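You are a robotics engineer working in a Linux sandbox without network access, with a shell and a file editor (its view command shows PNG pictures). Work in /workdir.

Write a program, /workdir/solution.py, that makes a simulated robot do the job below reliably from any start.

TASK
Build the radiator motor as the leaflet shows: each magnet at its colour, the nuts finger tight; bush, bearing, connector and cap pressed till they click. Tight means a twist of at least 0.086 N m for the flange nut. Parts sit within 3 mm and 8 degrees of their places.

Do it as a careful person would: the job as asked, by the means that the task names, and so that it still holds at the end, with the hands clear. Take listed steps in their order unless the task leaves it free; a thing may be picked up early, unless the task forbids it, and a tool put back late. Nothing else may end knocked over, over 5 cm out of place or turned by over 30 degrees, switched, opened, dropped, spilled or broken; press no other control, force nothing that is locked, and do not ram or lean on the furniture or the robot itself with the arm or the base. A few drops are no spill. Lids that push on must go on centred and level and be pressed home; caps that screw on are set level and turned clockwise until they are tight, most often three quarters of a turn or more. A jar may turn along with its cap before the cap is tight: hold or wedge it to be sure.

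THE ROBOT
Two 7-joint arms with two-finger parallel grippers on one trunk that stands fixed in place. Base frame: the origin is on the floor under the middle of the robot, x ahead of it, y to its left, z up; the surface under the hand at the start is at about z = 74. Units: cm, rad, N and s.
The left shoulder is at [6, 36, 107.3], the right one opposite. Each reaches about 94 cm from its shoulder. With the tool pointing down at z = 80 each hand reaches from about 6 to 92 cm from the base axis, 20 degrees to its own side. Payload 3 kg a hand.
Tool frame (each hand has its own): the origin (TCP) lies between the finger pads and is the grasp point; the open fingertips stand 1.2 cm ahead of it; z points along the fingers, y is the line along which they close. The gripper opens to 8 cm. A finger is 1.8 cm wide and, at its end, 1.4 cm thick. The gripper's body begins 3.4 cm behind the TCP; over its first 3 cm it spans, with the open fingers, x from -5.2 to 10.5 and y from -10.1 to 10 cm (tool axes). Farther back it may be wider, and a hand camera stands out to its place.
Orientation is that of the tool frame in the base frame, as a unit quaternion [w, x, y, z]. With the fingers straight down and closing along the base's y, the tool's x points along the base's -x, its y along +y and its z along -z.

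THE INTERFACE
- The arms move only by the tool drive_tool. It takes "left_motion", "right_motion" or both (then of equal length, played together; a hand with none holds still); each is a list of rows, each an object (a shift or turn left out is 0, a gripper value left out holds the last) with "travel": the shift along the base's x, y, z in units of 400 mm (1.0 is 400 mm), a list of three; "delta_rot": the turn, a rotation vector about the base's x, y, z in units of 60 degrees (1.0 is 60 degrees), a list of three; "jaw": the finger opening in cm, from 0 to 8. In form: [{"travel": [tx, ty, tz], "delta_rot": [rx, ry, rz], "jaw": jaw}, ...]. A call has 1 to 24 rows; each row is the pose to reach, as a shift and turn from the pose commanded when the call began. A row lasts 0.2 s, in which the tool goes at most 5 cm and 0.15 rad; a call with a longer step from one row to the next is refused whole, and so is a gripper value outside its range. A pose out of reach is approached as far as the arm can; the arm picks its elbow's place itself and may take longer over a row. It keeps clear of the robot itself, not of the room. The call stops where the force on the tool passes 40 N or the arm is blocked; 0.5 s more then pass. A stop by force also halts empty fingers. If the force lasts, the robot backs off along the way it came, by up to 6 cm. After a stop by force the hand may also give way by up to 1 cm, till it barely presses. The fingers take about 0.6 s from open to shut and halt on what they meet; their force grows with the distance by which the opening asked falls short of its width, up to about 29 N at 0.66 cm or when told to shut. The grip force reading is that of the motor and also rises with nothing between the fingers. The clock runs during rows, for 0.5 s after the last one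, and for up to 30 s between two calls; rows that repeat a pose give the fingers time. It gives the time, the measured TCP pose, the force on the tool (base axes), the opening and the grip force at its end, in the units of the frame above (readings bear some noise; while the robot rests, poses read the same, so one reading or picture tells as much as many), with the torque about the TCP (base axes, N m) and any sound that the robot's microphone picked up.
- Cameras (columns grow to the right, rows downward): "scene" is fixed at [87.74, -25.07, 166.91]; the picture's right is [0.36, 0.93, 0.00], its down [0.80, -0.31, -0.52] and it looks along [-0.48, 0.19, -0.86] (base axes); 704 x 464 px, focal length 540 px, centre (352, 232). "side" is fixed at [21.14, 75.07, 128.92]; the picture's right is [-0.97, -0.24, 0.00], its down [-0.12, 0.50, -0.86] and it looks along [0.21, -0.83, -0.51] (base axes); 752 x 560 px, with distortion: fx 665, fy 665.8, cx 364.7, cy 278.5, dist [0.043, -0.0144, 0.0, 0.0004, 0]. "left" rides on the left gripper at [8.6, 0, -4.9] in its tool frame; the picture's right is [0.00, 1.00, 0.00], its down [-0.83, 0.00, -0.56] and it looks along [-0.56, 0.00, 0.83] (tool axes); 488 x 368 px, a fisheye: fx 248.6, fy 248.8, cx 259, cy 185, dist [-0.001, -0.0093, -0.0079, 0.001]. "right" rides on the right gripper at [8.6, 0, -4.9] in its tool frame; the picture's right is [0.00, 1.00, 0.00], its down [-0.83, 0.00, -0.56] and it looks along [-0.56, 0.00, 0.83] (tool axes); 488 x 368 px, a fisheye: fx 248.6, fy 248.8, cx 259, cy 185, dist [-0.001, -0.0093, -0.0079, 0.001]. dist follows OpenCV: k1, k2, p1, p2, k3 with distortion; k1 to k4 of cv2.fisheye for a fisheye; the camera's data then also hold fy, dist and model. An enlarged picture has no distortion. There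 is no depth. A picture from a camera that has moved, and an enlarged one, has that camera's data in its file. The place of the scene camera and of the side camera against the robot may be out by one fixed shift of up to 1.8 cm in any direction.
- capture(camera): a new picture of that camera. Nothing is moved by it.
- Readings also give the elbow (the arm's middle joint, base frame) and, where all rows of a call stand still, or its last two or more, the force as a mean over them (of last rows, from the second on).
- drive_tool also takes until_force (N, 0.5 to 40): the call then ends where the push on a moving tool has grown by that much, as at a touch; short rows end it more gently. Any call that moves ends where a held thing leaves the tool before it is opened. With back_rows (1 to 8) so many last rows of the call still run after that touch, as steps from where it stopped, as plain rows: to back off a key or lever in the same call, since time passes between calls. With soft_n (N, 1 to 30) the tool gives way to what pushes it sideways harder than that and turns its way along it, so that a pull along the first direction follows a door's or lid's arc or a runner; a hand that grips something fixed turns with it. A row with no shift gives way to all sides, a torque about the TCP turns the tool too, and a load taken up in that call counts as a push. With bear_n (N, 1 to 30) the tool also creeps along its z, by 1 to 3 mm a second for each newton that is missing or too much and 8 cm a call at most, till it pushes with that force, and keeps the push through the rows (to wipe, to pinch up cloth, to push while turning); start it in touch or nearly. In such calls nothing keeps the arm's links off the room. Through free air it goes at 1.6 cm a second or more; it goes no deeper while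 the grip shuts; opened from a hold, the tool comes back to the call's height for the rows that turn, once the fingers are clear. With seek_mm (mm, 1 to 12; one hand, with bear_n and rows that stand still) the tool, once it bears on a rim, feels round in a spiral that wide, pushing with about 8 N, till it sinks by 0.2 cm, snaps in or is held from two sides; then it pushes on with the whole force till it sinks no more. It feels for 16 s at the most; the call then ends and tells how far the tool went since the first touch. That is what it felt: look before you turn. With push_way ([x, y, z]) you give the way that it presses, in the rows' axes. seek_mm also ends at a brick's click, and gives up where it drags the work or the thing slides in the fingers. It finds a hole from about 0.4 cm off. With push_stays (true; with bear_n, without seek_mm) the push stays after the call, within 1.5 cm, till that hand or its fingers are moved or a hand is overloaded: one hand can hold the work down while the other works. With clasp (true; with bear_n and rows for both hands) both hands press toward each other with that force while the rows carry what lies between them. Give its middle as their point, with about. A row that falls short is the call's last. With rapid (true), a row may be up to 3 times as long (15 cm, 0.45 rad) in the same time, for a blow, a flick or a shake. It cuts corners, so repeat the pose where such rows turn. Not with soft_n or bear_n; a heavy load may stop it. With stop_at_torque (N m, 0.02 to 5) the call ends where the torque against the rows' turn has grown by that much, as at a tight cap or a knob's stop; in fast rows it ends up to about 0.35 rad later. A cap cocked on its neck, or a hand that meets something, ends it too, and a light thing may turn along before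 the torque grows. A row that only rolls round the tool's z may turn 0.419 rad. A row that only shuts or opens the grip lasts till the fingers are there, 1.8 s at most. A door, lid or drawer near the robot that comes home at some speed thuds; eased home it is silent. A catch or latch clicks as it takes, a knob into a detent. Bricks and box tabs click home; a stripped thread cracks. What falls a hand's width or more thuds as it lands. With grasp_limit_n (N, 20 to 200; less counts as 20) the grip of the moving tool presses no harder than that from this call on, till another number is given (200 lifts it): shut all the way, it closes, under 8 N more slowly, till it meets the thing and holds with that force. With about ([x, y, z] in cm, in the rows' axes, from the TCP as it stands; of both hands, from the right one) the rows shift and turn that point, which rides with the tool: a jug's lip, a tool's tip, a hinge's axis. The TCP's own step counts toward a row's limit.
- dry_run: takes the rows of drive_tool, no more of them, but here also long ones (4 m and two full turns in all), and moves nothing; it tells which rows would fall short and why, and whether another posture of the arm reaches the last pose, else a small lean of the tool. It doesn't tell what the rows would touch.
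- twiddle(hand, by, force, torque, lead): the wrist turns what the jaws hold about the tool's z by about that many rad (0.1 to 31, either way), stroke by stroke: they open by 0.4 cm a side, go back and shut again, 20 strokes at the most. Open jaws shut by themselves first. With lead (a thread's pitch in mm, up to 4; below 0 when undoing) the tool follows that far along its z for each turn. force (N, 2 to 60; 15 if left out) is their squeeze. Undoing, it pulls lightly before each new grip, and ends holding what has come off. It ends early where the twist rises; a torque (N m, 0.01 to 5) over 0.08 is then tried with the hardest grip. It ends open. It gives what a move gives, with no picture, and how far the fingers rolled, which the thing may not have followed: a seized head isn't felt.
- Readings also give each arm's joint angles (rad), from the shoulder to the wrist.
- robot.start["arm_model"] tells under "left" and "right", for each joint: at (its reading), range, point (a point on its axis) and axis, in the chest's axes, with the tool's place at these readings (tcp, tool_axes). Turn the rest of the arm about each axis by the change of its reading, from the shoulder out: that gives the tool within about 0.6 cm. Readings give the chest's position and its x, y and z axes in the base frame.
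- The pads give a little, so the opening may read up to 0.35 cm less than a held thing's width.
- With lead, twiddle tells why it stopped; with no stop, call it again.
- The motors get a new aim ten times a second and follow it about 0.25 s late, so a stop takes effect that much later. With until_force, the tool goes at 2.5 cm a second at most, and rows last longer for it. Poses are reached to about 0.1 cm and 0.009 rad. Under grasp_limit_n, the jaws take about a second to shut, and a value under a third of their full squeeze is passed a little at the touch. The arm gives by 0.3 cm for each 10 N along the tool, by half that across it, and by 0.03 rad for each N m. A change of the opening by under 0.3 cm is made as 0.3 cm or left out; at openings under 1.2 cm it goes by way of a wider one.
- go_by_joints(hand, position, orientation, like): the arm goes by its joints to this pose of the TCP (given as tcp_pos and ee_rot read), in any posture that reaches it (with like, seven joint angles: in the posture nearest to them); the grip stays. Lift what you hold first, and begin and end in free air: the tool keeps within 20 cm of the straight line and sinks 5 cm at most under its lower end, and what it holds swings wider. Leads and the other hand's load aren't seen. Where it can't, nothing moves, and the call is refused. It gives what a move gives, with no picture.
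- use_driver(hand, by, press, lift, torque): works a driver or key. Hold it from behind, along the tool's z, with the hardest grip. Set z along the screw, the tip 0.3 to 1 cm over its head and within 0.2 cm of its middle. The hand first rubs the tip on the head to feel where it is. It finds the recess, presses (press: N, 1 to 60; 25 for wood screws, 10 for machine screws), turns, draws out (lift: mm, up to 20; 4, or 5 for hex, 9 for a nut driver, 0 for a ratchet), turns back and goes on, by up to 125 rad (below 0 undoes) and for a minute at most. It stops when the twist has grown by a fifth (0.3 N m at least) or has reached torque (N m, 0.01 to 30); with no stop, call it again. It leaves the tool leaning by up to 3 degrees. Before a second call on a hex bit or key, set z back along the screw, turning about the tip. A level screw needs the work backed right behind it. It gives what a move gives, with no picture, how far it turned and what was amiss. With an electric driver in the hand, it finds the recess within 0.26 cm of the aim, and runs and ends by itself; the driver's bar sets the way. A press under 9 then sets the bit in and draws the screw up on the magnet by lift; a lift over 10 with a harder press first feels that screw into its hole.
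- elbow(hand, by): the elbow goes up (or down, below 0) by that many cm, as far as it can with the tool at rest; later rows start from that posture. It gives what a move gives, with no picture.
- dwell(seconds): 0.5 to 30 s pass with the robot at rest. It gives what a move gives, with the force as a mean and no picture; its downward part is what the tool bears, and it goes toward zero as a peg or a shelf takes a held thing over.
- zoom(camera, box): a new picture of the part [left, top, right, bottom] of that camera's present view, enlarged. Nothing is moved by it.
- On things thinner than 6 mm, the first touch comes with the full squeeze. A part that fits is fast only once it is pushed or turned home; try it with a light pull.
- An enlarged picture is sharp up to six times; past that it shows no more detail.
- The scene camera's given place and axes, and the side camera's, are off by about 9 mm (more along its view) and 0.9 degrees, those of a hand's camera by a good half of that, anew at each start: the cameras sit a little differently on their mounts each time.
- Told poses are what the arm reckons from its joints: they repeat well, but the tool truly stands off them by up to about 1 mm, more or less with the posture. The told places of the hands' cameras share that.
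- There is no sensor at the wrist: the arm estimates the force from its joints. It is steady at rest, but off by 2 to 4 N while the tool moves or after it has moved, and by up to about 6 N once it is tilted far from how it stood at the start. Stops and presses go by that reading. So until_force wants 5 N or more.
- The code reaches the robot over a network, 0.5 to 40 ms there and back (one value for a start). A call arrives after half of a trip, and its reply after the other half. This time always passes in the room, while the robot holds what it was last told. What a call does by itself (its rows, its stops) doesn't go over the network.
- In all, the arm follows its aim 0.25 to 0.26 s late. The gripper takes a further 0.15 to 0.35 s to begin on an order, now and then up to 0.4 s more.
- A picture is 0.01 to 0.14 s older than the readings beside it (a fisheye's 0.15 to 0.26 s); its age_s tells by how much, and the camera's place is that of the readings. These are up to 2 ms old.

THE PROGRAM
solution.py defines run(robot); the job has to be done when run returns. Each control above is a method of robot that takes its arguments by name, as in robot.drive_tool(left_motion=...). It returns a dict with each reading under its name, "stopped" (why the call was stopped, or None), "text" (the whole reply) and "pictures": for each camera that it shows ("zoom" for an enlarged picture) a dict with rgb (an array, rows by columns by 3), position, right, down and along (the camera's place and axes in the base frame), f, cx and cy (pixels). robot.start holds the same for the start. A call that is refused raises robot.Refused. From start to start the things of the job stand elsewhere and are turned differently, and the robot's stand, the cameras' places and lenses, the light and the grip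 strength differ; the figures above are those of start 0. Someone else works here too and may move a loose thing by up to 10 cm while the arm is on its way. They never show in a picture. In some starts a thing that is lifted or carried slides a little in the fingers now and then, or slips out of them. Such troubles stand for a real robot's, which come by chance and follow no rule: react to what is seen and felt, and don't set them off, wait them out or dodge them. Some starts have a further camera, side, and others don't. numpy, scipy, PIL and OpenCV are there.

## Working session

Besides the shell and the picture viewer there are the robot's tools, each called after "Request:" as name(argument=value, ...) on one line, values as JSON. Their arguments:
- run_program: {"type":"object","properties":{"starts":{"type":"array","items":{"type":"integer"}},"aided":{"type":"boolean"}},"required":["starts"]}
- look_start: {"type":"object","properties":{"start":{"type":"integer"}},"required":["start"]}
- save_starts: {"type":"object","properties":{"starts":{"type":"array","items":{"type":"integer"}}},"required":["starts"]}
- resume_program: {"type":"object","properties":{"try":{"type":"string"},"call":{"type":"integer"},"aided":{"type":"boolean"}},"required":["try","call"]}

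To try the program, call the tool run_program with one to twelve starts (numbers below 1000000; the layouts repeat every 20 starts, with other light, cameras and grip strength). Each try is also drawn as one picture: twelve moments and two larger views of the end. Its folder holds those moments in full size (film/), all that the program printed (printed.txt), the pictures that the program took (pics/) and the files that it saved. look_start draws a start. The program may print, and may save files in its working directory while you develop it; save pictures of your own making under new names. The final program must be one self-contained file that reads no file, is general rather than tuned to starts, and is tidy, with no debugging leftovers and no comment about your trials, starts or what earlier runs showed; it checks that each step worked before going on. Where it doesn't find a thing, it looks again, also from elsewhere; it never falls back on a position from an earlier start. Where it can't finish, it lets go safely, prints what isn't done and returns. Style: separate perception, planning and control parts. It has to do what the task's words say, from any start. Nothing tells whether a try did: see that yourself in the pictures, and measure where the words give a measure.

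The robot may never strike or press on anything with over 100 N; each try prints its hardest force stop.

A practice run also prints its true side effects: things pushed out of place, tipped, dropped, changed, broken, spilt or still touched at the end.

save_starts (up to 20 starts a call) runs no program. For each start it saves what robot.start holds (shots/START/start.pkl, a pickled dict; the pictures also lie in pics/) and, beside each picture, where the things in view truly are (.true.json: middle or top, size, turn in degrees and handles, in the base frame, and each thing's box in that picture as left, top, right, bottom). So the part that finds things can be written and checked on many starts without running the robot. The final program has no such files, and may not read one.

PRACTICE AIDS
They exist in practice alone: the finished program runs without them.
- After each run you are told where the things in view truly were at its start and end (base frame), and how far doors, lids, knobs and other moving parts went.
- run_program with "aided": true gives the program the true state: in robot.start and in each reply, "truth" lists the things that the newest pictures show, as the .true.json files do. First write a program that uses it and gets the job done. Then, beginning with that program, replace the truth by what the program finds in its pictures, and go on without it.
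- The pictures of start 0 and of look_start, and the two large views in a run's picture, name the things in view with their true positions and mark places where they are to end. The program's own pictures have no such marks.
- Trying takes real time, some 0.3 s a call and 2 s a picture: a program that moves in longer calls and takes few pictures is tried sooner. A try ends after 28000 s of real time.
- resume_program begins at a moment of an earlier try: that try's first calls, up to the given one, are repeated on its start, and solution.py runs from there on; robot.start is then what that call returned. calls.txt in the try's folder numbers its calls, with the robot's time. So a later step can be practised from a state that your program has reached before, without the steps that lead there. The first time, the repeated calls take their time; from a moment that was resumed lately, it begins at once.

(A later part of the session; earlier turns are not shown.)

```bash
cd /workdir && sed -n 1,330p src/h_job.py
```

```text
# =============================================================================
# Control: both arms over the bench
# =============================================================================

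# Where a hand is to go, its opening there, how far a held part hangs below it, and the pose it will go on to.
Trip = collections.namedtuple("Trip", "target jaw hang onward", defaults=[None, 0.0, None])


class Crew:
    """The two arms, of which one works over the bench while the other waits at its side."""

    # Until the housing is found, the hands keep high and the wall is taken to stand close by.
    BLIND_HEIGHT, BLIND_ROOM = 104, [(WALL, pose((50, 8, TABLE_HEIGHT)))]

    def __init__(self, robot):
        self.link = Link(robot)
        self.arms = [Arm(self.link, side) for side in ("left", "right")]
        self.bench = self.busy = None

    @property
    def cruise(self):
        return self.bench.housing[2, 3] + CRUISE if self.bench else self.BLIND_HEIGHT

    def space(self, arm, without=None):
        return Space(self.bench.bodies(without) if self.bench else self.BLIND_ROOM, arm.sign)

    def arms_for(self, point):
        """The arms that may work at a point, the handier first."""
        arms = [arm for arm in self.arms if arm.sign * point[1] > -16]
        return sorted(arms, key=lambda arm: -arm.sign * point[1] - 6 * (arm is self.busy))

    def park(self, arm):
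        self.steer(arm, Trip(pose((40, 38 * arm.sign, 104), attitude(0)), WIDE_OPEN))

    def claim(self, arm):
        """Sends the other arm aside."""
        if self.busy not in (None, arm):
            self.park(self.busy)
        self.busy = arm

    def way(self, arm, angles, start, trip):
        """The poses up, the stages across and the poses down for a trip, and the posture at its end; None if barred."""
        room = Space(self.bench.bodies() + self.bench.ground(), arm.sign) if self.bench else self.space(arm)
        beyond = [] if trip.onward is None else path([trip.target, trip.onward], arm.sign)
        opening = max(arm.opening, trip.jaw or 0)
        for lift, means in ((0, arm.linkage.stages), (5, arm.linkage.leap), (12, arm.linkage.leap)):
            legs = route(start, trip.target, opening, self.space(arm), self.cruise + trip.hang + lift)
            if legs:
                up, across, down = legs
                postures = arm.linkage.track(angles, up, room, min(arm.linkage.leeway(angles, room), 0) - 1)
                staged = len(postures) > len(up) and means(postures[-1], across, down + beyond, room)
                if staged:
                    note_leap(lift, arm, trip.target)
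                    return up, staged[0], down, staged[1]
        note("no way", arm.side, start[:3, 3], trip.target[:3, 3], wrist_angles(trip.target, arm.sign) / DEG, angles)
        return None

    def reaches(self, arm, *trips):
        """Whether an arm can make these trips in turn."""
        angles, ends = arm.angles, [trip.target if trip.onward is None else trip.onward for trip in trips]
        for start, trip in zip([arm.tool] + ends, trips):
            way = self.way(arm, angles, start, trip)
            if way is None:
                return False
            angles = way[-1]
        return arm.reaches(*ends)

    def travel(self, arm, trip):
        self.claim(arm)
        self.steer(arm, trip)

    def steer(self, arm, trip):
        way = self.way(arm, arm.angles, arm.tool, trip)
        if way is None:
            raise Trouble(f"there is no free way for the {arm.side} hand")
        up, stages, down, foreseen = way
        if up and arm.error(up[-1])[0] > 1:
            arm.go(up)
        for posture, poses in stages:
            if posture is not None:
                arm.swing(poses[0], posture)
            if len(poses) > 1 or trip.jaw is not None and abs(trip.jaw - arm.opening) > 0.3:
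                arm.go(poses, trip.jaw)
        if down:
            arm.go(down)
        note_drift(arm, foreseen, trip.onward)


class Scout:
    """Goes and looks: at the bench, at loose parts and at the motor."""

    # Middles, in the housing's frame, of the patches in which the bench is searched.
    PATCHES = ((-12, 8), (14, 8), (14, 36), (-12, 36), (-12, -18), (17, -18), (17, -45), (-12, -45))

    def __init__(self, crew):
        self.crew = crew
        self.red_marks = None
        self.puzzles = []  # places of things that stood out but were not recognised

    @property
    def bench(self):
        return self.crew.bench

    def survey(self):
        """Finds the housing and the leaflet, calibrates both cameras and lists the loose parts."""
        crew = self.crew
        left, right = crew.arms
        crew.park(right)
        crew.park(left)
        (left_pose, left_views), (right_pose, right_views) = map(self.calibrate, crew.arms)
        left.bias = (right_pose - left_pose)[:3, 3]
        for view in left_views:
            view.tool = shifted(view.tool, left.bias)
            view.set_mount(left.mount)
        housing = pose(right_pose[:3, 3], turn(heading(left_pose[:3, 0] + right_pose[:3, 0]) * Z))
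        crew.bench = Bench(housing, find_leaflet([left_views[0], right_views[0]], housing).pose)
        self.red_marks = red_marks(left_views[1:] + right_views[1:], housing)
        note("bench", show(housing), show(crew.bench.leaflet), left.bias, self.red_marks)
        self.sweep(self.PATCHES[4:] + self.PATCHES[:4], 33)

    def overview(self, arm):
        """A wide view of the bench and the housing's rough pose in it."""
        for x, y, height in ((50, 0, 41), (46, 10, 38), (46, -10, 38), (42, 0, 45)):
            point = vec(x, y, TABLE_HEIGHT + MAT_HEIGHT)
            self.crew.travel(arm, Trip(viewpoint(point, height, 0, 26 * DEG, CAMERA_LEAN - 26 * DEG)))
            view = arm.look(point, 30)
            housing = find_housing(view, point[2])
            if housing is not None:
                return view, housing
        raise Trouble("the housing was not found")

    def calibrate(self, arm):
        """Sets the arm's camera mount; returns the housing's pose as that arm reckons it, and the views."""
        overview, housing = self.overview(arm)
        if self.bench is None:
            self.crew.bench = Bench(housing, find_leaflet([overview], housing).pose)
        for offset in (0, 15, -15):
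            middle, views = apply(housing, 3 * Z), []
            for yaw, lean, distance in ((0, 34, 26), (-45, 5, 22), (45, -5, 22), (135, 5, 22)):
                tool = viewpoint(middle, distance, arm.sign * (offset - yaw) * DEG, lean * DEG)
                self.crew.travel(arm, Trip(tool, WIDE_OPEN))
                views.append(arm.look(middle, 8.5))
            arm.mount, housing, match = calibrate(views, housing)
            note("calibrated", arm.side, show(housing), round(match, 2))
            if match > 0.45:
                housing[2, 3] = self.feel_level(arm, housing)
                arm.mount, housing, match = calibrate(views, housing, 0.02)
                note("recalibrated", arm.side, show(housing), round(match, 2), show(inverse(MOUNT) @ arm.mount))
                overview.set_mount(arm.mount)
                return housing, [overview] + views
        raise Trouble(f"the {arm.side} camera could not be calibrated")

    def feel_level(self, arm, housing):
        """The mat's height in the arm's reckoning, from a light touch of the fingertips on the housing's rim."""
        tool = pose(apply(housing, (-4.96, 0, RIM + TIP)), attitude(0))
        self.crew.travel(arm, Trip(shifted(tool, 1.5 * Z), 0))
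        touched = not arm.creep(-2.4 * Z, 0.8, 6)
        if touched:
            arm.press(7)
        error = (arm.tool - tool)[2, 3]
        note("felt", touched, error, arm.force)
        arm.move(shifted(tool, 3 * Z))
        return housing[2, 3] + (error if touched and abs(error) < 0.6 else 0)

    def go_over(self, arm, point, distance, yaw=None, without=None):
        """Takes the camera to where it looks down on a point."""
        yaw = heading(point - SHOULDERS[arm.sign]) - arm.sign * 0.3 if yaw is None else yaw
        self.crew.claim(arm)
        tools = lookouts(point, distance, yaw, self.crew.space(arm, without), self.crew.cruise - 1.5)
        for tool in itertools.islice(tools, 12):
            if self.crew.reaches(arm, Trip(tool, WIDE_OPEN)):
                return self.crew.travel(arm, Trip(tool, WIDE_OPEN))
        raise Trouble(f"the {arm.side} camera cannot get a view")

    def explore(self, arm, point, half, name=None):
        """Brings the list of things round a point up to date; returns the new ones.

        With a name, it looks no further than the close neighbours once such a part is found.
        """
        bench, tried = self.bench, []
        scan = Scan(arm.look(point, half), bench)
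        for thing in scan.missing(bench.loose):
            note("gone", thing.name, thing.middle)
            bench.loose.remove(thing)
        found = scan.recognise(scan.zone(point, 1.3 * half), LOOKS[:2])
        bench.loose += found
        while len(tried) < 16:
            within = 6 if any(thing.name == name for thing in found) else 1.5 * half
            blobs = ranked((-flat_distance(place, point), place, reach) for place, reach in scan.blobs()
                           if all(flat_distance(place, other) > 1 for other in tried))
            if not blobs or -blobs[0][0] > within:
                break
            _, place, reach = blobs[0]
            tried.append(place)
            close = Scan(arm.look(place, np.clip(reach + 1.8, 3.3, 10)), bench)
            close.hide([(thing.shape, thing.pose) for thing in bench.loose], 0.3)
            things = close.recognise(close.zone(place, reach + 0.7))
            scan.hide([(thing.shape, thing.pose) for thing in things], 0.4)
            found += things
            bench.loose += things
            self.puzzles = [other for other in self.puzzles if flat_distance(other, place) > 2]
            if not things:
                note("puzzle", place, round(reach, 1))
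                self.puzzles.append(place)
        note("found", *[f"{t.name} {t.middle.round(1)} t{t.tilt / DEG:.0f} {t.score:.2f};" for t in found])
        return found

    def sweep(self, patches, distance, name=None, yaw=None):
        """Explores patches of the bench, till a part of that name is known."""
        for x, y in patches:
            point = apply(self.bench.housing, (x, y, 0))
            arm = self.crew.arms_for(point)[0]
            try:
                self.go_over(arm, point, distance, yaw)
                self.explore(arm, point, 0.53 * distance)
            except Trouble as trouble:
                print(f"A patch of the bench was left out: {trouble}.")
            if any(thing.name == name for thing in self.bench.loose):
                return

    def find(self, name):
        """The known parts of a name; if there is none, the bench is searched again, from other places too."""
        grid = [(x, y) for y in range(-50, 50, 16) for x in (-15, 1, 21) if x < 10 or abs(y) > 15]
        for patches, distance, yaw in (([], 0, None), (self.PATCHES, 31, 0.5), ([], 0, -0.5), (grid, 21, None)):
            parts = [thing for thing in self.bench.loose if thing.name == name]
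            if not parts:
                note("searching", name, len(self.puzzles))
                puzzles = [self.bench.local(place)[:2] for place in self.puzzles[::-1][:12]]
                self.sweep(patches or puzzles, distance or 20, name, yaw)
                parts = [thing for thing in self.bench.loose if thing.name == name]
            if parts:
                return parts
        raise Trouble(f"no {name} was found")

    def inspect(self, arm, thing, yaw):
        """Looks for a thing afresh from close above; returns it as it lies now, or None if it is not there."""
        try:
            self.go_over(arm, thing.middle, 20 + 1.3 * max(thing.shape.radius - 3, 0), yaw, thing)
        finally:
            self.bench.loose.remove(thing)
        found = self.explore(arm, thing.middle, 13, thing.name)
        near = ranked((5 - flat_distance(other.middle, thing.middle), other) for other in found if other.name == thing.name)
        if not near or near[0][0] < 0:
            return None
        thing = near[0][1]
        if thing.name not in LOOKS[-1][1]:
            thing.views = [arm.look(thing.middle, thing.shape.radius + 1.5)]
            others = self.bench.near(thing.middle, 10, thing)
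            thing.pose = locate(thing.views, thing.kind, thing.middle, 0.7, self.bench, others, thing.pose).pose
        note("top", thing.name, show(thing.pose), round(thing.tilt / DEG))
        return thing

    def confirm(self, arm, thing):
        """Refines a thing's pose with a slanting view from the waiting hand; returns whether it held."""
        views = thing.views[:1] + [arm.look(thing.middle, thing.shape.radius + 1)]
        others = self.bench.near(thing.middle, 10, thing)
        if self.bench.on_motor(thing):
            found = fit_perched(views, thing.kind, thing.pose, others)
        else:
            found = locate(views, thing.kind, thing.middle, 0.5, self.bench, others, thing.pose)
        change = inverse(thing.pose) @ found.pose
        note("two", thing.name, show(found.pose), show(change), round(found.match, 2))
        if found.match < 0.3:
            raise Trouble(f"the {thing.name} is not where it was")
        thing.pose = found.pose
        return np.linalg.norm(change[:3, 3]) < 0.8 and np.linalg.norm(turn_of(change[:3, :3])) < 12 * DEG

    def see_held(self, hold):
        """Updates the pose of a part in the hand."""
        arm, shape = hold.arm, hold.thing.shape
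        middle = apply(hold.pose, shape.middle)
        view = arm.look(middle, shape.radius + 0.8)
        found = fit_held(view, shape, hold.inside, self.bench.near(middle, 8))
        inside = inverse(view.tool) @ found.pose
        note("held", (inside - hold.inside)[:3, 3], show(inside @ inverse(hold.inside))[3:], round(found.match, 2))
        if found.match < 0.25:
            raise Trouble(f"the {hold.thing.name} is not seen in the hand")
        hold.inside = inside

    def see_motor(self, arm, shape, T):
        """A view of the motor, which a part at T may hide, and the housing's pose in it."""
        view = arm.look(apply(self.bench.housing, 4 * Z), 8.5)
        found = fit_motor(view, self.bench, [(shape, T)])
        note("motor", show(inverse(self.bench.housing) @ found.pose), round(found.match, 2))
        return view, found.pose if found.match > 0.25 else self.bench.housing

    def check(self, arm, name, seat):
        """Whether a part that was let go sits in its seat; if not, it is listed as loose again."""
        bench, thing = self.bench, Thing(name, self.bench.housing @ seat)
        view, housing = self.see_motor(arm, thing.shape, thing.pose)
        others = [(bench.motor(), housing)]
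        found = fit_seated(view, thing.kind, housing @ seat, others)
        note("CHECK", name, show(inverse(housing @ seat) @ found.pose), round(found.match, 2))
        if not sits(found, housing @ seat):
            self.go_over(arm, thing.middle, 20, wrist_angles(arm.tool, arm.sign)[0] + np.pi / 2)
            thing.views = [arm.look(thing.middle, thing.shape.radius + 2), view]
            found = fit_perched(thing.views, thing.kind, found.pose, others)
            note("CHECK2", name, show(inverse(housing @ seat) @ found.pose), round(found.match, 2))
        if sits(found, housing @ seat):
            return True
        if found.match > 0.3:
            thing.pose = found.pose
            bench.loose.append(thing)
        return False


# =============================================================================
# Control: handling parts
# =============================================================================

def trip_down(tool, height, thing, inside):
    """The trip that brings a held thing to that height over the tool pose at which it is to be let go."""
    hang = max(apply(inside, thing.shape.points)[:, 2].max() - TIP, 0)
    return Trip(shifted(tool, height * Z), None, hang, tool)


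class Hold:
    """A part in a hand, with its pose in the tool frame."""

    def __init__(self, arm, thing, grip):
        self.arm, self.thing, self.grip = arm, thing, grip
        self.inside = inverse(arm.tool) @ thing.pose

    @property
    def pose(self):
        return self.arm.tool @ self.inside

    @property
```

```bash
cd /workdir && sed -n 330,661p src/h_job.py
```

```text
    @property
    def intact(self):
        least = self.grip.shut + 0.12 if self.thing.kind in SOFT else max(self.grip.width - 0.45, 0.15)
        return least < self.arm.opening < self.grip.width + 0.25

    def tool_for(self, T):
        return T @ inverse(self.inside)


class Handler:
    """Takes parts, sets them upright where needed, and lets them go."""

    def __init__(self, crew, scout):
        self.crew, self.scout = crew, scout
        self.hold = None
        self.tried = []  # tool poses at which taking the part in hand has failed

    @property
    def bench(self):
        return self.crew.bench

    def fetch(self, name, seats):
        """Takes a part of that name with a grip in which it can go to one of the seats."""
        thing, failures, self.tried = None, 0, []
        for _ in range(30):
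            candidates, tool = [thing] if thing else self.scout.find(name), None
            try:
                if thing is None:
                    arm, thing = self.single_out(candidates, seats)
                    if thing is None:
                        continue
                grip, set_down = self.plan(arm, thing, seats)
                if grip is None:
                    self.shove(arm, thing)
                    thing = None
                    continue
                tool = thing.pose @ grip.tool
                if self.approach(arm, thing, grip):
                    self.take(arm, thing, grip)
                    if set_down is None:
                        return self.hold
                    self.put_down(set_down)
                    thing = None
            except Trouble as trouble:
                print(f"The {name} has to be taken again: {trouble}.")
                self.recover()
                thing, failures = None, failures + 1
                self.tried += [] if tool is None else [tool]
                if failures > 8:
                    break
        raise Trouble(f"the {name} could not be taken")

    def single_out(self, things, seats):
        """The arm and the part to go for, seen afresh; the part is None if it has gone from its place."""
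        middle = self.bench.housing[:3, 3]
        options = []
        for thing in things:
            for rank, arm in enumerate(self.crew.arms_for(thing.middle)):
                grips = Planner(self.bench, thing, arm.sign).direct_grips(seats)
                yaw = wrist_angles(thing.pose @ grips[0][1].tool, arm.sign)[0] if grips else None
                options.append((100 * bool(grips) - 15 * rank - flat_distance(thing.middle, middle), arm, thing, yaw))
        _, arm, thing, yaw = ranked(options)[0]
        if self.bench.on_motor(thing):
            return self.crew.busy, thing
        return arm, self.scout.inspect(arm, thing, yaw)

    def plan(self, arm, thing, seats):
        """A grip if there is one, and the tool's pose for setting the part down if it cannot go straight to its seat."""
        planner = Planner(self.bench, thing, arm.sign)
        for shunned in (self.tried, []):
            for _, grip in unlike(planner.direct_grips(seats), thing, shunned)[:4]:
                if self.crew.reaches(arm, self.trip_to_grip(arm, thing, grip)):
                    return grip, None
            for merit, grip, lean, height in unlike(planner.tipping_grips(), thing, shunned)[:12]:
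                there = self.trip_to_grip(arm, thing, grip)
                if not self.crew.reaches(arm, there):
                    continue
                for tool in itertools.islice(planner.set_downs(grip, lean, height), 16):
                    back = trip_down(tool, 1.5, thing, inverse(grip.tool))
                    if planner.prospect(tool @ inverse(grip.tool), seats) and self.crew.reaches(arm, there, back):
                        note("stand up", round(merit, 2), round(grip.width, 2), wrist_angles(thing.pose @ grip.tool, arm.sign) / DEG, tool[:3, 3], wrist_angles(tool, arm.sign) / DEG)
                        return grip, tool
        return None, None

    def shove(self, arm, thing):
        """Pushes a part aside with the shut fingers."""
        for _, first, last in [] if self.bench.on_motor(thing) else Planner(self.bench, thing, arm.sign).shoves()[:12]:
            trip = Trip(first @ pose(-3.5 * Z), 0, onward=first)
            if self.crew.reaches(arm, trip):
                self.crew.travel(arm, trip)
                if arm.creep((first - arm.tool)[:3, 3], 2.0):
                    arm.creep((last - first)[:3, 3], 2.0)
                    thing.pose = shifted(thing.pose, 0.8 * (arm.tool - first)[:3, 3])
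                    arm.move(shifted(arm.tool, 0.1 * (first - last)[:3, 3]))
                note("shoved", thing.name, first[:3, 3], arm.tool[:3, 3], arm.force)
                return arm.move(arm.tool @ pose(-3.5 * Z))
        raise Trouble("there is no room for the fingers")

    def trip_to_grip(self, arm, thing, grip):
        """The trip that ends just short of a grip, with the fingers wide enough apart to let the part be seen."""
        tool, wide = thing.pose @ grip.tool, max(grip.opened, min(2 * thing.shape.radius, 4))
        waiting = tool @ pose(-3.5 * Z)
        return Trip(waiting, wide if self.crew.space(arm).room(waiting, wide) > 0.3 else grip.opened, onward=tool)

    def approach(self, arm, thing, grip):
        """Brings the hand just short of a grip; returns whether the part proves to lie so that the grip holds good."""
        self.crew.travel(arm, self.trip_to_grip(arm, thing, grip))
        planner = Planner(self.bench, thing, arm.sign)
        return self.scout.confirm(arm, thing) and planner.fits(thing.pose @ grip.tool, grip.opened)

    def take(self, arm, thing, grip):
        tool = thing.pose @ grip.tool
        clear = min(TIP - apply(inverse(grip.tool), thing.shape.points)[:, 2].min() + 0.4, 3)
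        arm.move(tool @ pose(-clear * Z), jaw=grip.opened)
        arm.settle(tool @ pose(-clear * Z), 0.06, 2)
        if not arm.creep((tool - arm.tool)[:3, 3], 2.0):
            short = -(inverse(tool) @ arm.tool)[2, 3]
            note("blocked", (inverse(tool) @ arm.tool)[:3, 3], arm.force)
            if short > 0.22:
                arm.move(tool @ pose(-3.5 * Z))
                raise Trouble("the fingers met something on their way down")
            tool = tool @ pose(-(max(short, 0) + 0.08) * Z)
        arm.settle(tool, 0.05, 2)
        note("at grasp", (inverse(tool) @ arm.tool)[:3, 3], arm.force, wrist_angles(tool, arm.sign) / DEG)
        hold = Hold(arm, thing, grip)
        arm.grip(grip.shut)
        note("shut", arm.opening, arm.read("grasp_force"), arm.force)
        if not hold.intact:
            arm.grip(grip.opened)
            arm.move(tool @ pose(-3.5 * Z))
            raise Trouble("the fingers did not close on it as planned")
        self.bench.loose.remove(thing)
        self.hold = hold

    def let_go(self, back):
        """Takes the load off the hand, opens it and draws it back along the fingers."""
        hold, self.hold = self.hold, None
        hold.arm.relieve()
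        hold.arm.grip(hold.grip.opened)
        hold.arm.move(hold.arm.tool @ pose(-back * Z))

    def put_down(self, tool):
        hold = self.hold
        arm, thing = hold.arm, hold.thing
        self.crew.travel(arm, trip_down(tool, 1.5, thing, hold.inside))
        arm.creep((tool - arm.tool)[:3, 3], 1.2, 7)
        note("put down", (arm.tool - tool)[:3, 3], arm.force)
        thing.pose = hold.pose
        self.bench.loose.append(thing)
        self.let_go(3.5)

    def recover(self):
        """Frees the hand after a mishap: a part still held is set down, one that fell is looked for below."""
        hold = self.hold
        if hold is None:
            return
        arm, thing = hold.arm, hold.thing
        if hold.intact:
            planner = Planner(self.bench, thing, arm.sign)
            grip = Grip(inverse(hold.inside), hold.grip.width)
            merit, *release = planner.release(hold.inside, release_leans(grip.width))
            for tool in itertools.islice(planner.set_downs(grip, *release), 8) if merit is not None else ():
                if self.crew.reaches(arm, trip_down(tool, 1.5, thing, hold.inside)):
                    return self.put_down(tool)
        self.hold = None
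        thing.pose = pose((*hold.pose[:2, 3], self.bench.housing[2, 3]))
        self.bench.loose.append(thing)


# =============================================================================
# Control: building the motor
# =============================================================================

class Builder:
    """Works through the leaflet."""

    # Offsets along the tool's x and y to try in turn; the camera judges a held part less well along x.
    PROBES = ((0, 0), (0, 0), (0.12, 0), (-0.12, 0), (0, 0.12), (0, -0.12), (0.24, 0), (-0.24, 0))
    TWISTS = (0.13, 0.15)  # N m, to run a nut down and to make sure of it
    THREAD_PITCH = 0.1

    def __init__(self, robot):
        self.crew = Crew(robot)
        self.scout = Scout(self.crew)
        self.handler = Handler(self.crew, self.scout)
        self.steps = leaflet_steps(QUARTERS[:2])

    @property
    def bench(self):
        return self.crew.bench

    def build(self):
        self.scout.survey()
        self.steps = leaflet_steps(self.scout.red_marks)
        for name, seats in self.steps:
            while seats:
                self.add(name, seats)
                print(f"Fitted: {name}.")

    def left_over(self):
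        return [f"{len(seats)} x {name}" for name, seats in self.steps if seats]

    def withdraw(self):
        """Sets down what is still held and takes the hands clear."""
        try:
            self.handler.recover()
            if self.crew.busy:
                self.crew.park(self.crew.busy)
        except Trouble as trouble:
            print(f"The hand could not be taken all the way back: {trouble}.")

    def add(self, name, seats):
        """Builds a part into one of the seats, and strikes that seat from the list."""
        for _ in range(6):
            hold = self.handler.fetch(name, seats)
            try:
                seat, index = self.offer(hold, seats)
                self.fasten(hold, seat)
                if self.scout.check(hold.arm, name, seat):
                    self.bench.built.append(Thing(name, seat))
                    del seats[index]
                    return
                print(f"The {name} does not sit right yet.")
            except Trouble as trouble:
                print(f"The {name} did not go in: {trouble}.")
                self.handler.recover()
        raise Trouble(f"the {name} would not go in")

    def offer(self, hold, seats):
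        """Carries the held part to the motor; returns its seat and that seat's index."""
        seatings = Planner(self.bench, hold.thing, hold.arm.sign).seatings(seats, hold.grip)
        way = WAYS[hold.thing.kind]
        for _, seat, index in seatings[:16]:
            tool = hold.tool_for(shifted(self.bench.housing @ seat, way.release * Z))
            trip = trip_down(tool, way.entry + 1.2 - way.release, hold.thing, hold.inside)
            if self.crew.reaches(hold.arm, trip):
                self.crew.travel(hold.arm, trip)
                return seat, index
        raise Trouble("the hand has no room at the seat")

    def fasten(self, hold, seat):
        """Lowers the held part into its seat, makes it fast there and leaves the hand above it."""
        arm, kind, link = hold.arm, hold.thing.kind, self.crew.link
        snaps = link.snaps
        seated = self.engage(hold, seat)
        if kind in SNAP_FITS:
            for force in (12, 21, 28):
                arm.press(force)
                note("press", force, (hold.pose - seated)[:3, 3], arm.force, link.snaps - snaps)
                if link.snaps > snaps:
                    break
        if kind == "nut":
            self.tighten(hold, seated)
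        else:
            self.handler.let_go(4.5)
        if kind in SNAP_FITS and link.snaps == snaps:
            self.push_home(arm, hold.thing, seated, snaps)

    def engage(self, hold, seat):
        """Lowers the held part till it has entered its seat; returns the seat's pose as this arm sees it."""
        arm, way = hold.arm, WAYS[hold.thing.kind]
        for k, (x, y) in enumerate(self.PROBES):
            if k < 2 or not hold.intact:
                self.scout.see_held(hold)
                seated = self.scout.see_motor(arm, hold.thing.shape, hold.pose)[1] @ seat
            lowest = shifted(hold.tool_for(self.bench.housing @ seat), way.release * Z)
            if self.crew.space(arm).room(lowest, hold.grip.width) < -0.1:
                raise Trouble("it has slid too far in the fingers")
            tool = hold.tool_for(seated) @ pose((x, y, 0))
            arm.settle(shifted(tool, (way.entry + 0.25) * Z))
            arm.creep(((tool - arm.tool)[2, 3] + way.release - 0.08) * Z, 1.0 if way.entry > 2 else 0.6)
            height = (arm.tool - tool)[2, 3]
            note("down", k, (arm.tool - tool)[:3, 3], arm.force, arm.opening)
            if height < way.engaged:
                return seated
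            arm.move(shifted(tool, (way.entry + 0.6) * Z))
        raise Trouble("it stays on the edge of its seat")

    def push_home(self, arm, thing, seated, snaps):
        """Presses on a part with the fingertips till it clicks."""
        tool = pose(apply(seated, (thing.shape.points[:, 2].max() + TIP) * Z), attitude(wrist_angles(arm.tool, arm.sign)[0]))
        arm.move(shifted(tool, 3 * Z), jaw=1.3 if thing.kind == "bearing" else 0)
        arm.move(shifted(tool, 1.3 * Z))
        arm.creep(-1.4 * Z, 0.8)
        arm.press(20)
        arm.press(30)
        if self.crew.link.snaps == snaps:
            arm.creep(-0.25 * Z, 0.5, 12)
        note("pushed", (arm.tool - tool)[:3, 3], arm.force, self.crew.link.snaps - snaps)
        arm.relieve()
        arm.move(shifted(tool, 4 * Z))
        arm.grip(5)

    def tighten(self, hold, seated):
        """Runs the nut down its stud with the fingers till it is tight; a nut that jams on the way is eased back."""
        arm = hold.arm
        self.handler.hold = None
        arm.relieve()
        arm.grip(hold.grip.opened)
        height, tight = (hold.pose - seated)[2, 3], False
        for _ in range(6):
            height, stopped = self.turn_nut(arm, seated, height, 25, self.TWISTS[0])
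            if stopped and height > 0.3:
                height, _ = self.turn_nut(arm, seated, height, -4, self.TWISTS[1])
            elif stopped:
                self.turn_nut(arm, seated, height, 2, self.TWISTS[1])
                tight = True
                break
        arm.move(shifted(arm.tool, 4.5 * Z))
        if not tight:
            print("A nut could not be felt to go tight.")

    def turn_nut(self, arm, seated, height, by, twist):
        """Turns a nut that stands that high over its seat; returns its new height and whether the twist rose."""
        place = apply(seated, (GRIPS["nut"][0].tool[2, 3] + max(height, 0.1)) * Z)
        arm.settle(pose(place, attitude(wrist_angles(arm.tool, arm.sign)[0])))
        reply = self.crew.link.call("twiddle", hand=arm.side, by=by, force=15, torque=twist,
                                    lead=np.sign(by) * 10 * self.THREAD_PITCH)
        height -= np.sign(by) * self.THREAD_PITCH * abs(reply["fingers rolled"]) / (2 * np.pi)
        note("twiddle", twist, round(height, 2), (arm.tool - seated)[:3, 3], extra(reply))
        if by < 0:
            arm.grip(GRIPS["nut"][0].opened)
        return height, "twist" in (reply["stopped"] or "")


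def run(robot):
    builder = Builder(robot)
    try:
        builder.build()
    except Trouble as trouble:
        print(f"Stopped, as {trouble}. Not fitted: {', '.join(builder.left_over())}.")
    builder.withdraw()
```

```bash
cd /workdir && cat src/a_geometry.py src/b_shapes.py
```

```text
"""Builds the radiator motor of the leaflet with two arms and their hand cameras.

Units are cm, rad, N and s; poses are 4x4 matrices. The file has five parts:
geometry, shapes, perception, planning and control.
"""
import collections
import copy
import functools
import itertools
import re

import cv2
import numpy as np
from scipy import ndimage
from scipy.optimize import least_squares
from scipy.spatial.transform import Rotation

# =============================================================================
# Geometry
# =============================================================================

X, Y, Z = np.eye(3)
DEG = np.pi / 180


def vec(*values):
    return np.array(values, float)


def unit(v):
    return np.asarray(v, float) / (np.linalg.norm(v, axis=-1, keepdims=True) + 1e-12)


def turn(rotvec):
    return cv2.Rodrigues(np.asarray(rotvec, float))[0]


def turn_of(R):
    return Rotation.from_matrix(R).as_rotvec()


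def pose(position=(0, 0, 0), R=None):
    T = np.eye(4)
    T[:3, 3] = position
    if R is not None:
        T[:3, :3] = R
    return T


def spin(angle, axis=Z):
    return pose(R=turn(angle * axis))


def inverse(T):
    return pose(-T[:3, :3].T @ T[:3, 3], T[:3, :3].T)


def apply(T, points):
    return np.asarray(points, float) @ T[:3, :3].T + T[:3, 3]


def shifted(T, shift):
    return pose(T[:3, 3] + shift, T[:3, :3])


def nudged(T, x):
    """T shifted by x[:3] and turned about its own origin by x[3:], in the outer axes."""
    return pose(T[:3, 3] + x[:3], turn(x[3:6]) @ T[:3, :3])


def angle_between(a, b):
    return float(np.arccos(np.clip(unit(a) @ unit(b), -1, 1)))


def turn_between(a, b):
    """The shortest rotation that takes direction a to direction b."""
    axis = np.cross(a, b)
    if np.linalg.norm(axis) < 1e-9:
        axis = np.cross(a, X if abs(unit(a)[0]) < 0.9 else Y)
    return turn(unit(axis) * angle_between(a, b))


def heading(v):
    return float(np.arctan2(v[1], v[0]))


def bearing(angle):
    return vec(np.cos(angle), np.sin(angle), 0)


def wrap(angle, period=2 * np.pi):
    return (angle + period / 2) % period - period / 2


def flat_distance(a, b):
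    return float(np.hypot(a[0] - b[0], a[1] - b[1]))


def depth_below(R, points):
    """How far points reach below their origin when turned by R."""
    return -(points @ R[2]).min()


def ranked(options):
    """The options that have a merit, best first, from tuples that begin with it."""
    return sorted((option for option in options if option[0] is not None), key=lambda option: -option[0])


class Solid:
    """A convex body between planes, optionally cut down to an annulus about a vertical axis."""

    def __init__(self, normals, offsets, centre=None, radii=None):
        self.normals, self.offsets = np.array(normals, float), np.array(offsets, float)
        self.centre, self.radii = centre, radii
        self.curves, self.walls, self.drawn = [], [], True

    def hides(self, points, eye, slack=0.012):
        """Which of the points have this body between them and the eye."""
        rays = eye - points
        room = self.offsets - slack - points @ self.normals.T
        rate = rays @ self.normals.T
        rate = np.where(np.abs(rate) < 1e-9, 1e-9, rate)
        cross = room / rate
        enter = np.maximum(np.where(rate < 0, cross, 0).max(1), 0)
        leave = np.minimum(np.where(rate > 0, cross, 1).min(1), 1)
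        hit = enter < leave
        if self.radii is None or not hit.any():
            return hit
        start, step = points[:, :2] - self.centre, rays[:, :2]
        nearest = -(start * step).sum(1) / ((step * step).sum(1) + 1e-12)

        def radius(t):
            return np.linalg.norm(start + step * t[:, None], axis=1)

        least = radius(np.minimum(np.maximum(nearest, enter), leave))
        most = np.maximum(radius(enter), radius(leave))
        return hit & (least < self.radii[1] - slack) & (most > self.radii[0] + slack)

    def distance(self, points):
        """How far each point is outside at least; negative inside."""
        gap = (points @ self.normals.T - self.offsets).max(1)
        if self.radii is None:
            return gap
        r = np.linalg.norm(points[:, :2] - self.centre, axis=1)
        return np.maximum(gap, np.maximum(r - self.radii[1], self.radii[0] - r))


def segment(a, b):
    a, b = np.array(a, float), np.array(b, float)
    return np.linalg.norm(b - a), lambda s: a + s[:, None] * (b - a)


def arc(radius, z, centre=(0, 0), span=(0, 2 * np.pi)):
    def curve(s):
        a = span[0] + s * (span[1] - span[0])
        return np.stack([centre[0] + radius * np.cos(a), centre[1] + radius * np.sin(a), 0 * a + z], 1)

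    return radius * (span[1] - span[0]), curve


def ring(inner, outer, low, high, centre=(0, 0), span=None):
    """A tube along z (a rod if inner is 0), or the sector of it within span."""
    normals, offsets = [Z, -Z], [high, -low]
    centre = np.array(centre, float)
    if span:
        normals += [bearing(span[0] - np.pi / 2), bearing(span[1] + np.pi / 2)]
        offsets += [n[:2] @ centre for n in normals[2:]]
    solid = Solid(normals, offsets, centre, (inner if inner else -9.0, outer))
    reach = span or (0, 2 * np.pi)
    solid.curves = [arc(r, z, centre, reach) for r in (inner, outer) if r for z in (low, high)]
    solid.walls = [(outer, low, high, reach)]
    for a in span or ():
        corners = [vec(*centre, z) + r * bearing(a)
                   for r, z in ((inner, low), (outer, low), (outer, high), (inner, high))]
        solid.curves += [segment(corners[i - 1], corners[i]) for i in range(4)]
    return solid


def prism(outline, low, high):
    """An upright body over a convex outline given counter-clockwise."""
    corners = [vec(x, y, 0) for x, y in outline]
    sides = list(zip(corners, corners[1:] + corners[:1]))
    normals = [unit(np.cross(b - a, Z)) for a, b in sides]
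    solid = Solid(normals + [Z, -Z], [n @ a for n, (a, _) in zip(normals, sides)] + [high, -low])
    for a, b in sides:
        solid.curves += [segment(a + low * Z, b + low * Z), segment(a + high * Z, b + high * Z),
                         segment(a + low * Z, a + high * Z)]
    return solid


def block(xs, ys, zs, angle=0.0):
    outline = [(xs[0], ys[0], 0), (xs[1], ys[0], 0), (xs[1], ys[1], 0), (xs[0], ys[1], 0)]
    return prism(apply(spin(angle), outline)[:, :2], *zs)


def plain(solid):
    """The same body, as one whose edges are not looked for in pictures."""
    solid.walls, solid.drawn = [], False
    return solid


class Body:
    """A union of solids."""

    def __init__(self, solids):
        self.solids = solids

    def hides(self, points, eye):
        return np.any([solid.hides(points, eye) for solid in self.solids], axis=0)

    def distance(self, points):
        return np.min([solid.distance(points) for solid in self.solids], axis=0)


class Shape(Body):
    """Solids and painted lines, with the edges sampled for fitting to pictures."""

    def __init__(self, solids, lines=(), spacing=0.1):
        super().__init__(solids)
        self.spacing = spacing
        points, tangents, drawn = [], [], []
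        for owner, curves in [(s, s.curves) for s in solids] + [(None, lines)]:
            for length, curve in curves:
                count = max(1, int(length / spacing + 0.37))
                s = (np.arange(count) + 0.5) / count
                p = curve(s)
                free = np.ones(count, bool)
                for other in solids:
                    if owner is not None and other is not owner:
                        free &= other.distance(p) > 0.004
                points.append(p[free])
                tangents.append(unit(curve(s + 1e-3) - curve(s - 1e-3))[free])
                drawn += [owner is None or owner.drawn] * free.sum()
        self.points = np.concatenate(points)
        self.lines = self.points[drawn], np.concatenate(tangents)[drawn]
        self.middle = (self.points.min(0) + self.points.max(0)) / 2
        self.radius = float(np.linalg.norm(self.points - self.middle, axis=1).max())

    def edges(self, eye):
        """All edge points and their directions, with the outlines of round walls seen from the eye."""
        points, tangents = [self.lines[0]], [self.lines[1]]
        for solid in self.solids:
            for radius, low, high, span in solid.walls:
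                away = eye[:2] - solid.centre
                count = int((high - low) / self.spacing + 0.37)
                if np.linalg.norm(away) <= radius or not count:
                    continue
                for side in (-1, 1):
                    a = heading(away) + side * np.arccos(radius / np.linalg.norm(away))
                    if (a - span[0]) % (2 * np.pi) <= span[1] - span[0]:
                        z = low + (high - low) * (np.arange(count) + 0.5) / count
                        points.append(vec(*solid.centre, 0) + radius * bearing(a) + z[:, None] * Z)
                        tangents.append(np.tile(Z, (count, 1)))
        return np.concatenate(points), np.concatenate(tangents)


class Group:
    """Shapes at fixed poses that are fitted or avoided as one."""

    def __init__(self, members):
        self.members = list(members)
        self.points = np.concatenate([apply(T, shape.points) for shape, T in self.members])
        self.middle = (self.points.min(0) + self.points.max(0)) / 2
        self.radius = float(np.linalg.norm(self.points - self.middle, axis=1).max())

    def hides(self, points, eye):
        return np.any([shape.hides(apply(inverse(T), points), apply(inverse(T), eye))
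                       for shape, T in self.members], axis=0)

    def edges(self, eye):
        edges = [(shape.edges(apply(inverse(T), eye)), T) for shape, T in self.members]
        return (np.concatenate([apply(T, points) for (points, _), T in edges]),
                np.concatenate([tangents @ T[:3, :3].T for (_, tangents), T in edges]))


# =============================================================================
# Shapes: the parts, with z up and the origin under their middle as they are built in
# =============================================================================

STUD_ANGLES = [a * DEG for a in (140, -50, -140, 50)]
STUD_RADIUS = 5.97
STUDS = [STUD_RADIUS * bearing(a) for a in STUD_ANGLES]
QUARTERS = [k * np.pi / 2 for k in range(4)]
FLOOR, LEDGE, RIM, STUD_TOP = 0.36, 1.13, 4.39, 7.14
MAGNET_CENTRE, BRUSH_CENTRE, SOCKET = 4.45, 2.55, -6.255
TIP = 1.23


def bevelled(inner, outer, height, inner_bevel, outer_bevel):
    bevel = max(inner_bevel, outer_bevel)
    return [ring(inner, outer, 0, height - bevel),
            ring(inner and inner + inner_bevel, outer - outer_bevel, height - bevel, height)]


def outline(half_x, half_y, z, centre=0.0):
    corners = [(centre + i * half_x, j * half_y, z) for i, j in ((-1, -1), (1, -1), (1, 1), (-1, 1))]
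    return [segment(corners[k - 1], corners[k]) for k in range(4)]


def housing_shape():
    solids = [ring(4.83, 5.09, 0.28, RIM), ring(1.11, 1.375, FLOOR, 0.8), ring(4.17, 4.84, FLOOR, LEDGE),
              plain(ring(0, 4.85, 0, FLOOR))]
    for a, stud in zip(STUD_ANGLES, STUDS):
        solids += [ring(0, 0.294, RIM, STUD_TOP - 0.04, stud[:2]),
                   ring(0, 0.79, RIM - 0.33, RIM - 0.01, stud[:2], (a - np.pi / 2, a + np.pi / 2)),
                   plain(block((5, STUD_RADIUS + 0.01), (-0.79, 0.79), (RIM - 0.33, RIM - 0.01), a))]
    for a in QUARTERS:
        solids.append(plain(block((4.2, 4.8), (-0.45, 0.45), (LEDGE, 3.9), a + np.pi / 4)))
    for side in (1, -1):
        solids += [ring(0, 0.88, 0.2, 0.27, (0, side * 6.2)), ring(0, 0.27, 0.27, 0.85, (0, side * 6.2)),
                   plain(block((5, 6.2), (-0.88, 0.88), (0, 0.27), side * np.pi / 2))]
    marks = [segment(4.83 * bearing(a + d) + (RIM + 0.01) * Z, 5.09 * bearing(a + d) + (RIM + 0.01) * Z)
             for a in QUARTERS for d in (-0.246, 0.246)]
    return Shape(solids, marks, 0.14)


def plate_shape():
    solids = [ring(4.7, 5.04, 0, 1.59), ring(1.78, 4.71, 0, 0.29), block((-7.24, -5.27), (-1.29, 1.29), (0, 1.19))]
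    for a, stud in zip(STUD_ANGLES, STUDS):
        solids += [ring(0.335, 0.735, 0, 1.59, stud[:2]), plain(block((4.9, 5.4), (-0.35, 0.35), (0, 1.59), a))]
    for a in QUARTERS:
        solids += [block((1.84, 3.82), (0.59, 0.72), (0.29, 0.8), a),
                   block((1.84, 3.82), (-0.72, -0.59), (0.29, 0.8), a),
                   block((3.7, 3.82), (-0.59, 0.59), (0.29, 0.8), a)]
    return Shape(solids, outline(0.835, 1.14, 1.19, SOCKET), 0.14)


def shield_shape():
    solids = [ring(0.875, 5.05, 0.17, 0.25), ring(0.875, 1.61, 0.25, 1.57), plain(ring(0.9, 5.0, 0, 0.2))]
    for a, stud in zip(STUD_ANGLES, STUDS):
        solids += [ring(0.335, 0.82, 0.17, 0.25, stud[:2]), plain(block((4.9, 5.5), (-0.55, 0.55), (0, 0.25), a))]
    return Shape(solids, spacing=0.14)


def armature_shape():
    return Shape([ring(0, 3.97, 1.45, 3.43), plain(ring(0, 2.0, 3.43, 3.95)), plain(ring(0, 0.5, 0, 1.45)),
                  ring(0, 1.365, 4.0, 5.38), ring(0, 1.3, 5.38, 5.43),
                  ring(0, 0.497, 5.43, 6.91), ring(0, 0.42, 6.91, 7.0)], spacing=0.1)


def connector_shape():
    return Shape([block((-0.69, 0.69), (-0.985, 0.985), (0, 2.6))],
                 outline(0.69, 0.985, 2.0) + outline(0.495, 0.75, 2.6), 0.07)


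def nut_shape():
    corners = [(0.7 * bearing(k * np.pi / 3))[:2] for k in range(6)]
    return Shape([prism(corners, 0.11, 0.89), ring(0, 0.78, 0, 0.11)], [arc(0.33, 0.89), arc(0.33, 0)], 0.05)


SHAPES = {
    "housing": housing_shape(),
    "plate": plate_shape(),
    "shield": shield_shape(),
    "armature": armature_shape(),
    "nut": nut_shape(),
    "magnet": Shape([ring(4.2, 4.71, 0, 2.88, (-MAGNET_CENTRE, 0), (-0.62, 0.62))]),
    "brush": Shape([block((-1.01, 1.01), (-0.44, 0.44), (0, 1.04)), ring(0, 0.195, 1.04, 1.1)], spacing=0.05),
    "connector": connector_shape(),
    "bush": Shape(bevelled(0.51, 0.995, 1.0, 0.13, 0.07), spacing=0.06),
    "spacer": Shape(bevelled(0.52, 0.85, 0.6, 0.06, 0.04), spacing=0.05),
    "bearing": Shape(bevelled(0.51, 1.295, 0.8, 0.05, 0.06), [arc(0.72, 0.8), arc(1.06, 0.8)], 0.08),
    "cap": Shape(bevelled(0, 2.0, 1.0, 0, 0.11), [arc(1.62, 0)], 0.08),
    "stand": Shape([ring(0.65, 2.4, 0, 1.1)]),
}
REVERSIBLE = ("bush", "spacer", "bearing", "magnet")


def fingers(opening):
    """The two fingers in the tool frame."""
    return finger_shape(round(opening, 1))


@functools.lru_cache(None)
def finger_shape(opening):
    steps = (((0, 1.4), (-0.55, TIP)), ((0.3, 2.0), (-1.3, -0.55)), ((0.7, 2.65), (-3.4, -1.3)))
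    return Shape([block((-0.9, 0.9), sorted(side * (opening / 2 + y) for y in ys), zs)
                  for side in (1, -1) for ys, zs in steps], spacing=0.3)


HAND = Shape([block((-1.95, 1.95), (-10.3, 10.3), (-6, -3.4)), block((-2.6, 2.6), (-10.5, 10.5), (-13, -6.01)),
              block((-5.4, -2.61), (-1.9, 1.9), (-8.1, -4.3)), block((2.61, 7.5), (-0.7, 0.7), (-10, -6.6)),
              block((7.7, 10.6), (-1.5, 1.5), (-8, -5.6)), block((9.2, 10.0), (-1.5, 1.5), (-5.59, -4.8)),
              ring(0, 5, -24, -13.01)], spacing=0.8)
PALM = Shape(HAND.solids[:1], spacing=0.8)
# The left (1) and right (-1) wrist, from their centres: x towards the tool's axis, z against the tool's z.
WRIST = {sign: Shape([block((-6, 13.5), (-6, 6), (-5.5, 8.5)),
                      block((-6, 5.5), sorted((sign * -6.01, sign * -13)), (-5.5, 8.5))], spacing=1.2)
         for sign in (1, -1)}

# The work place, in the housing's frame; the leaflet and its stand, from the middle of its foot.
MAT_X, MAT_Y, MAT_HEIGHT = (-17.0, 12.0), (-35.5, 35.5), 0.9
LABEL_X, LABEL_HALF = (-16.1, -14.55), 6.5
TABLE_HEIGHT, TABLE_FRONT, TABLE_RIGHT = 74.0, -23.5, -60.0
MAT = Shape([block(MAT_X, MAT_Y, (-MAT_HEIGHT - 1, 0))], spacing=0.4)
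TABLE = Shape([block((TABLE_FRONT, 50), (TABLE_RIGHT, 80), (-9, -MAT_HEIGHT))], spacing=3)
CLOTH = Shape([prism([(6, 52), (9.5, 46), (15, 43.5), (30, 45), (32, 72), (9, 72), (6, 60)], -1, 9)], spacing=1.5)
WALL = Shape([block((-90, 50), (-75, -62), (-1, 100))], spacing=20)
LEAFLET_WIDTH, LEAFLET_LENGTH, LEAFLET_SLOPE = 42.0, 29.7, 60 * DEG


def leaflet_shape():
    top = LEAFLET_LENGTH * bearing(LEAFLET_SLOPE)[[0, 2, 1]]
    solid = Solid([turn(-LEAFLET_SLOPE * Y) @ Z, X, Y, -Y, Z, -Z],
                  [0, 18, LEAFLET_WIDTH / 2, LEAFLET_WIDTH / 2, top[2], 0.5])
    side = LEAFLET_WIDTH / 2 * Y
    solid.curves = [segment(-side, side), segment(side, side + top), segment(-side, top - side),
                    segment(top - side, top + side)]
    return Shape([solid], spacing=0.5)


LEAFLET = leaflet_shape()
```

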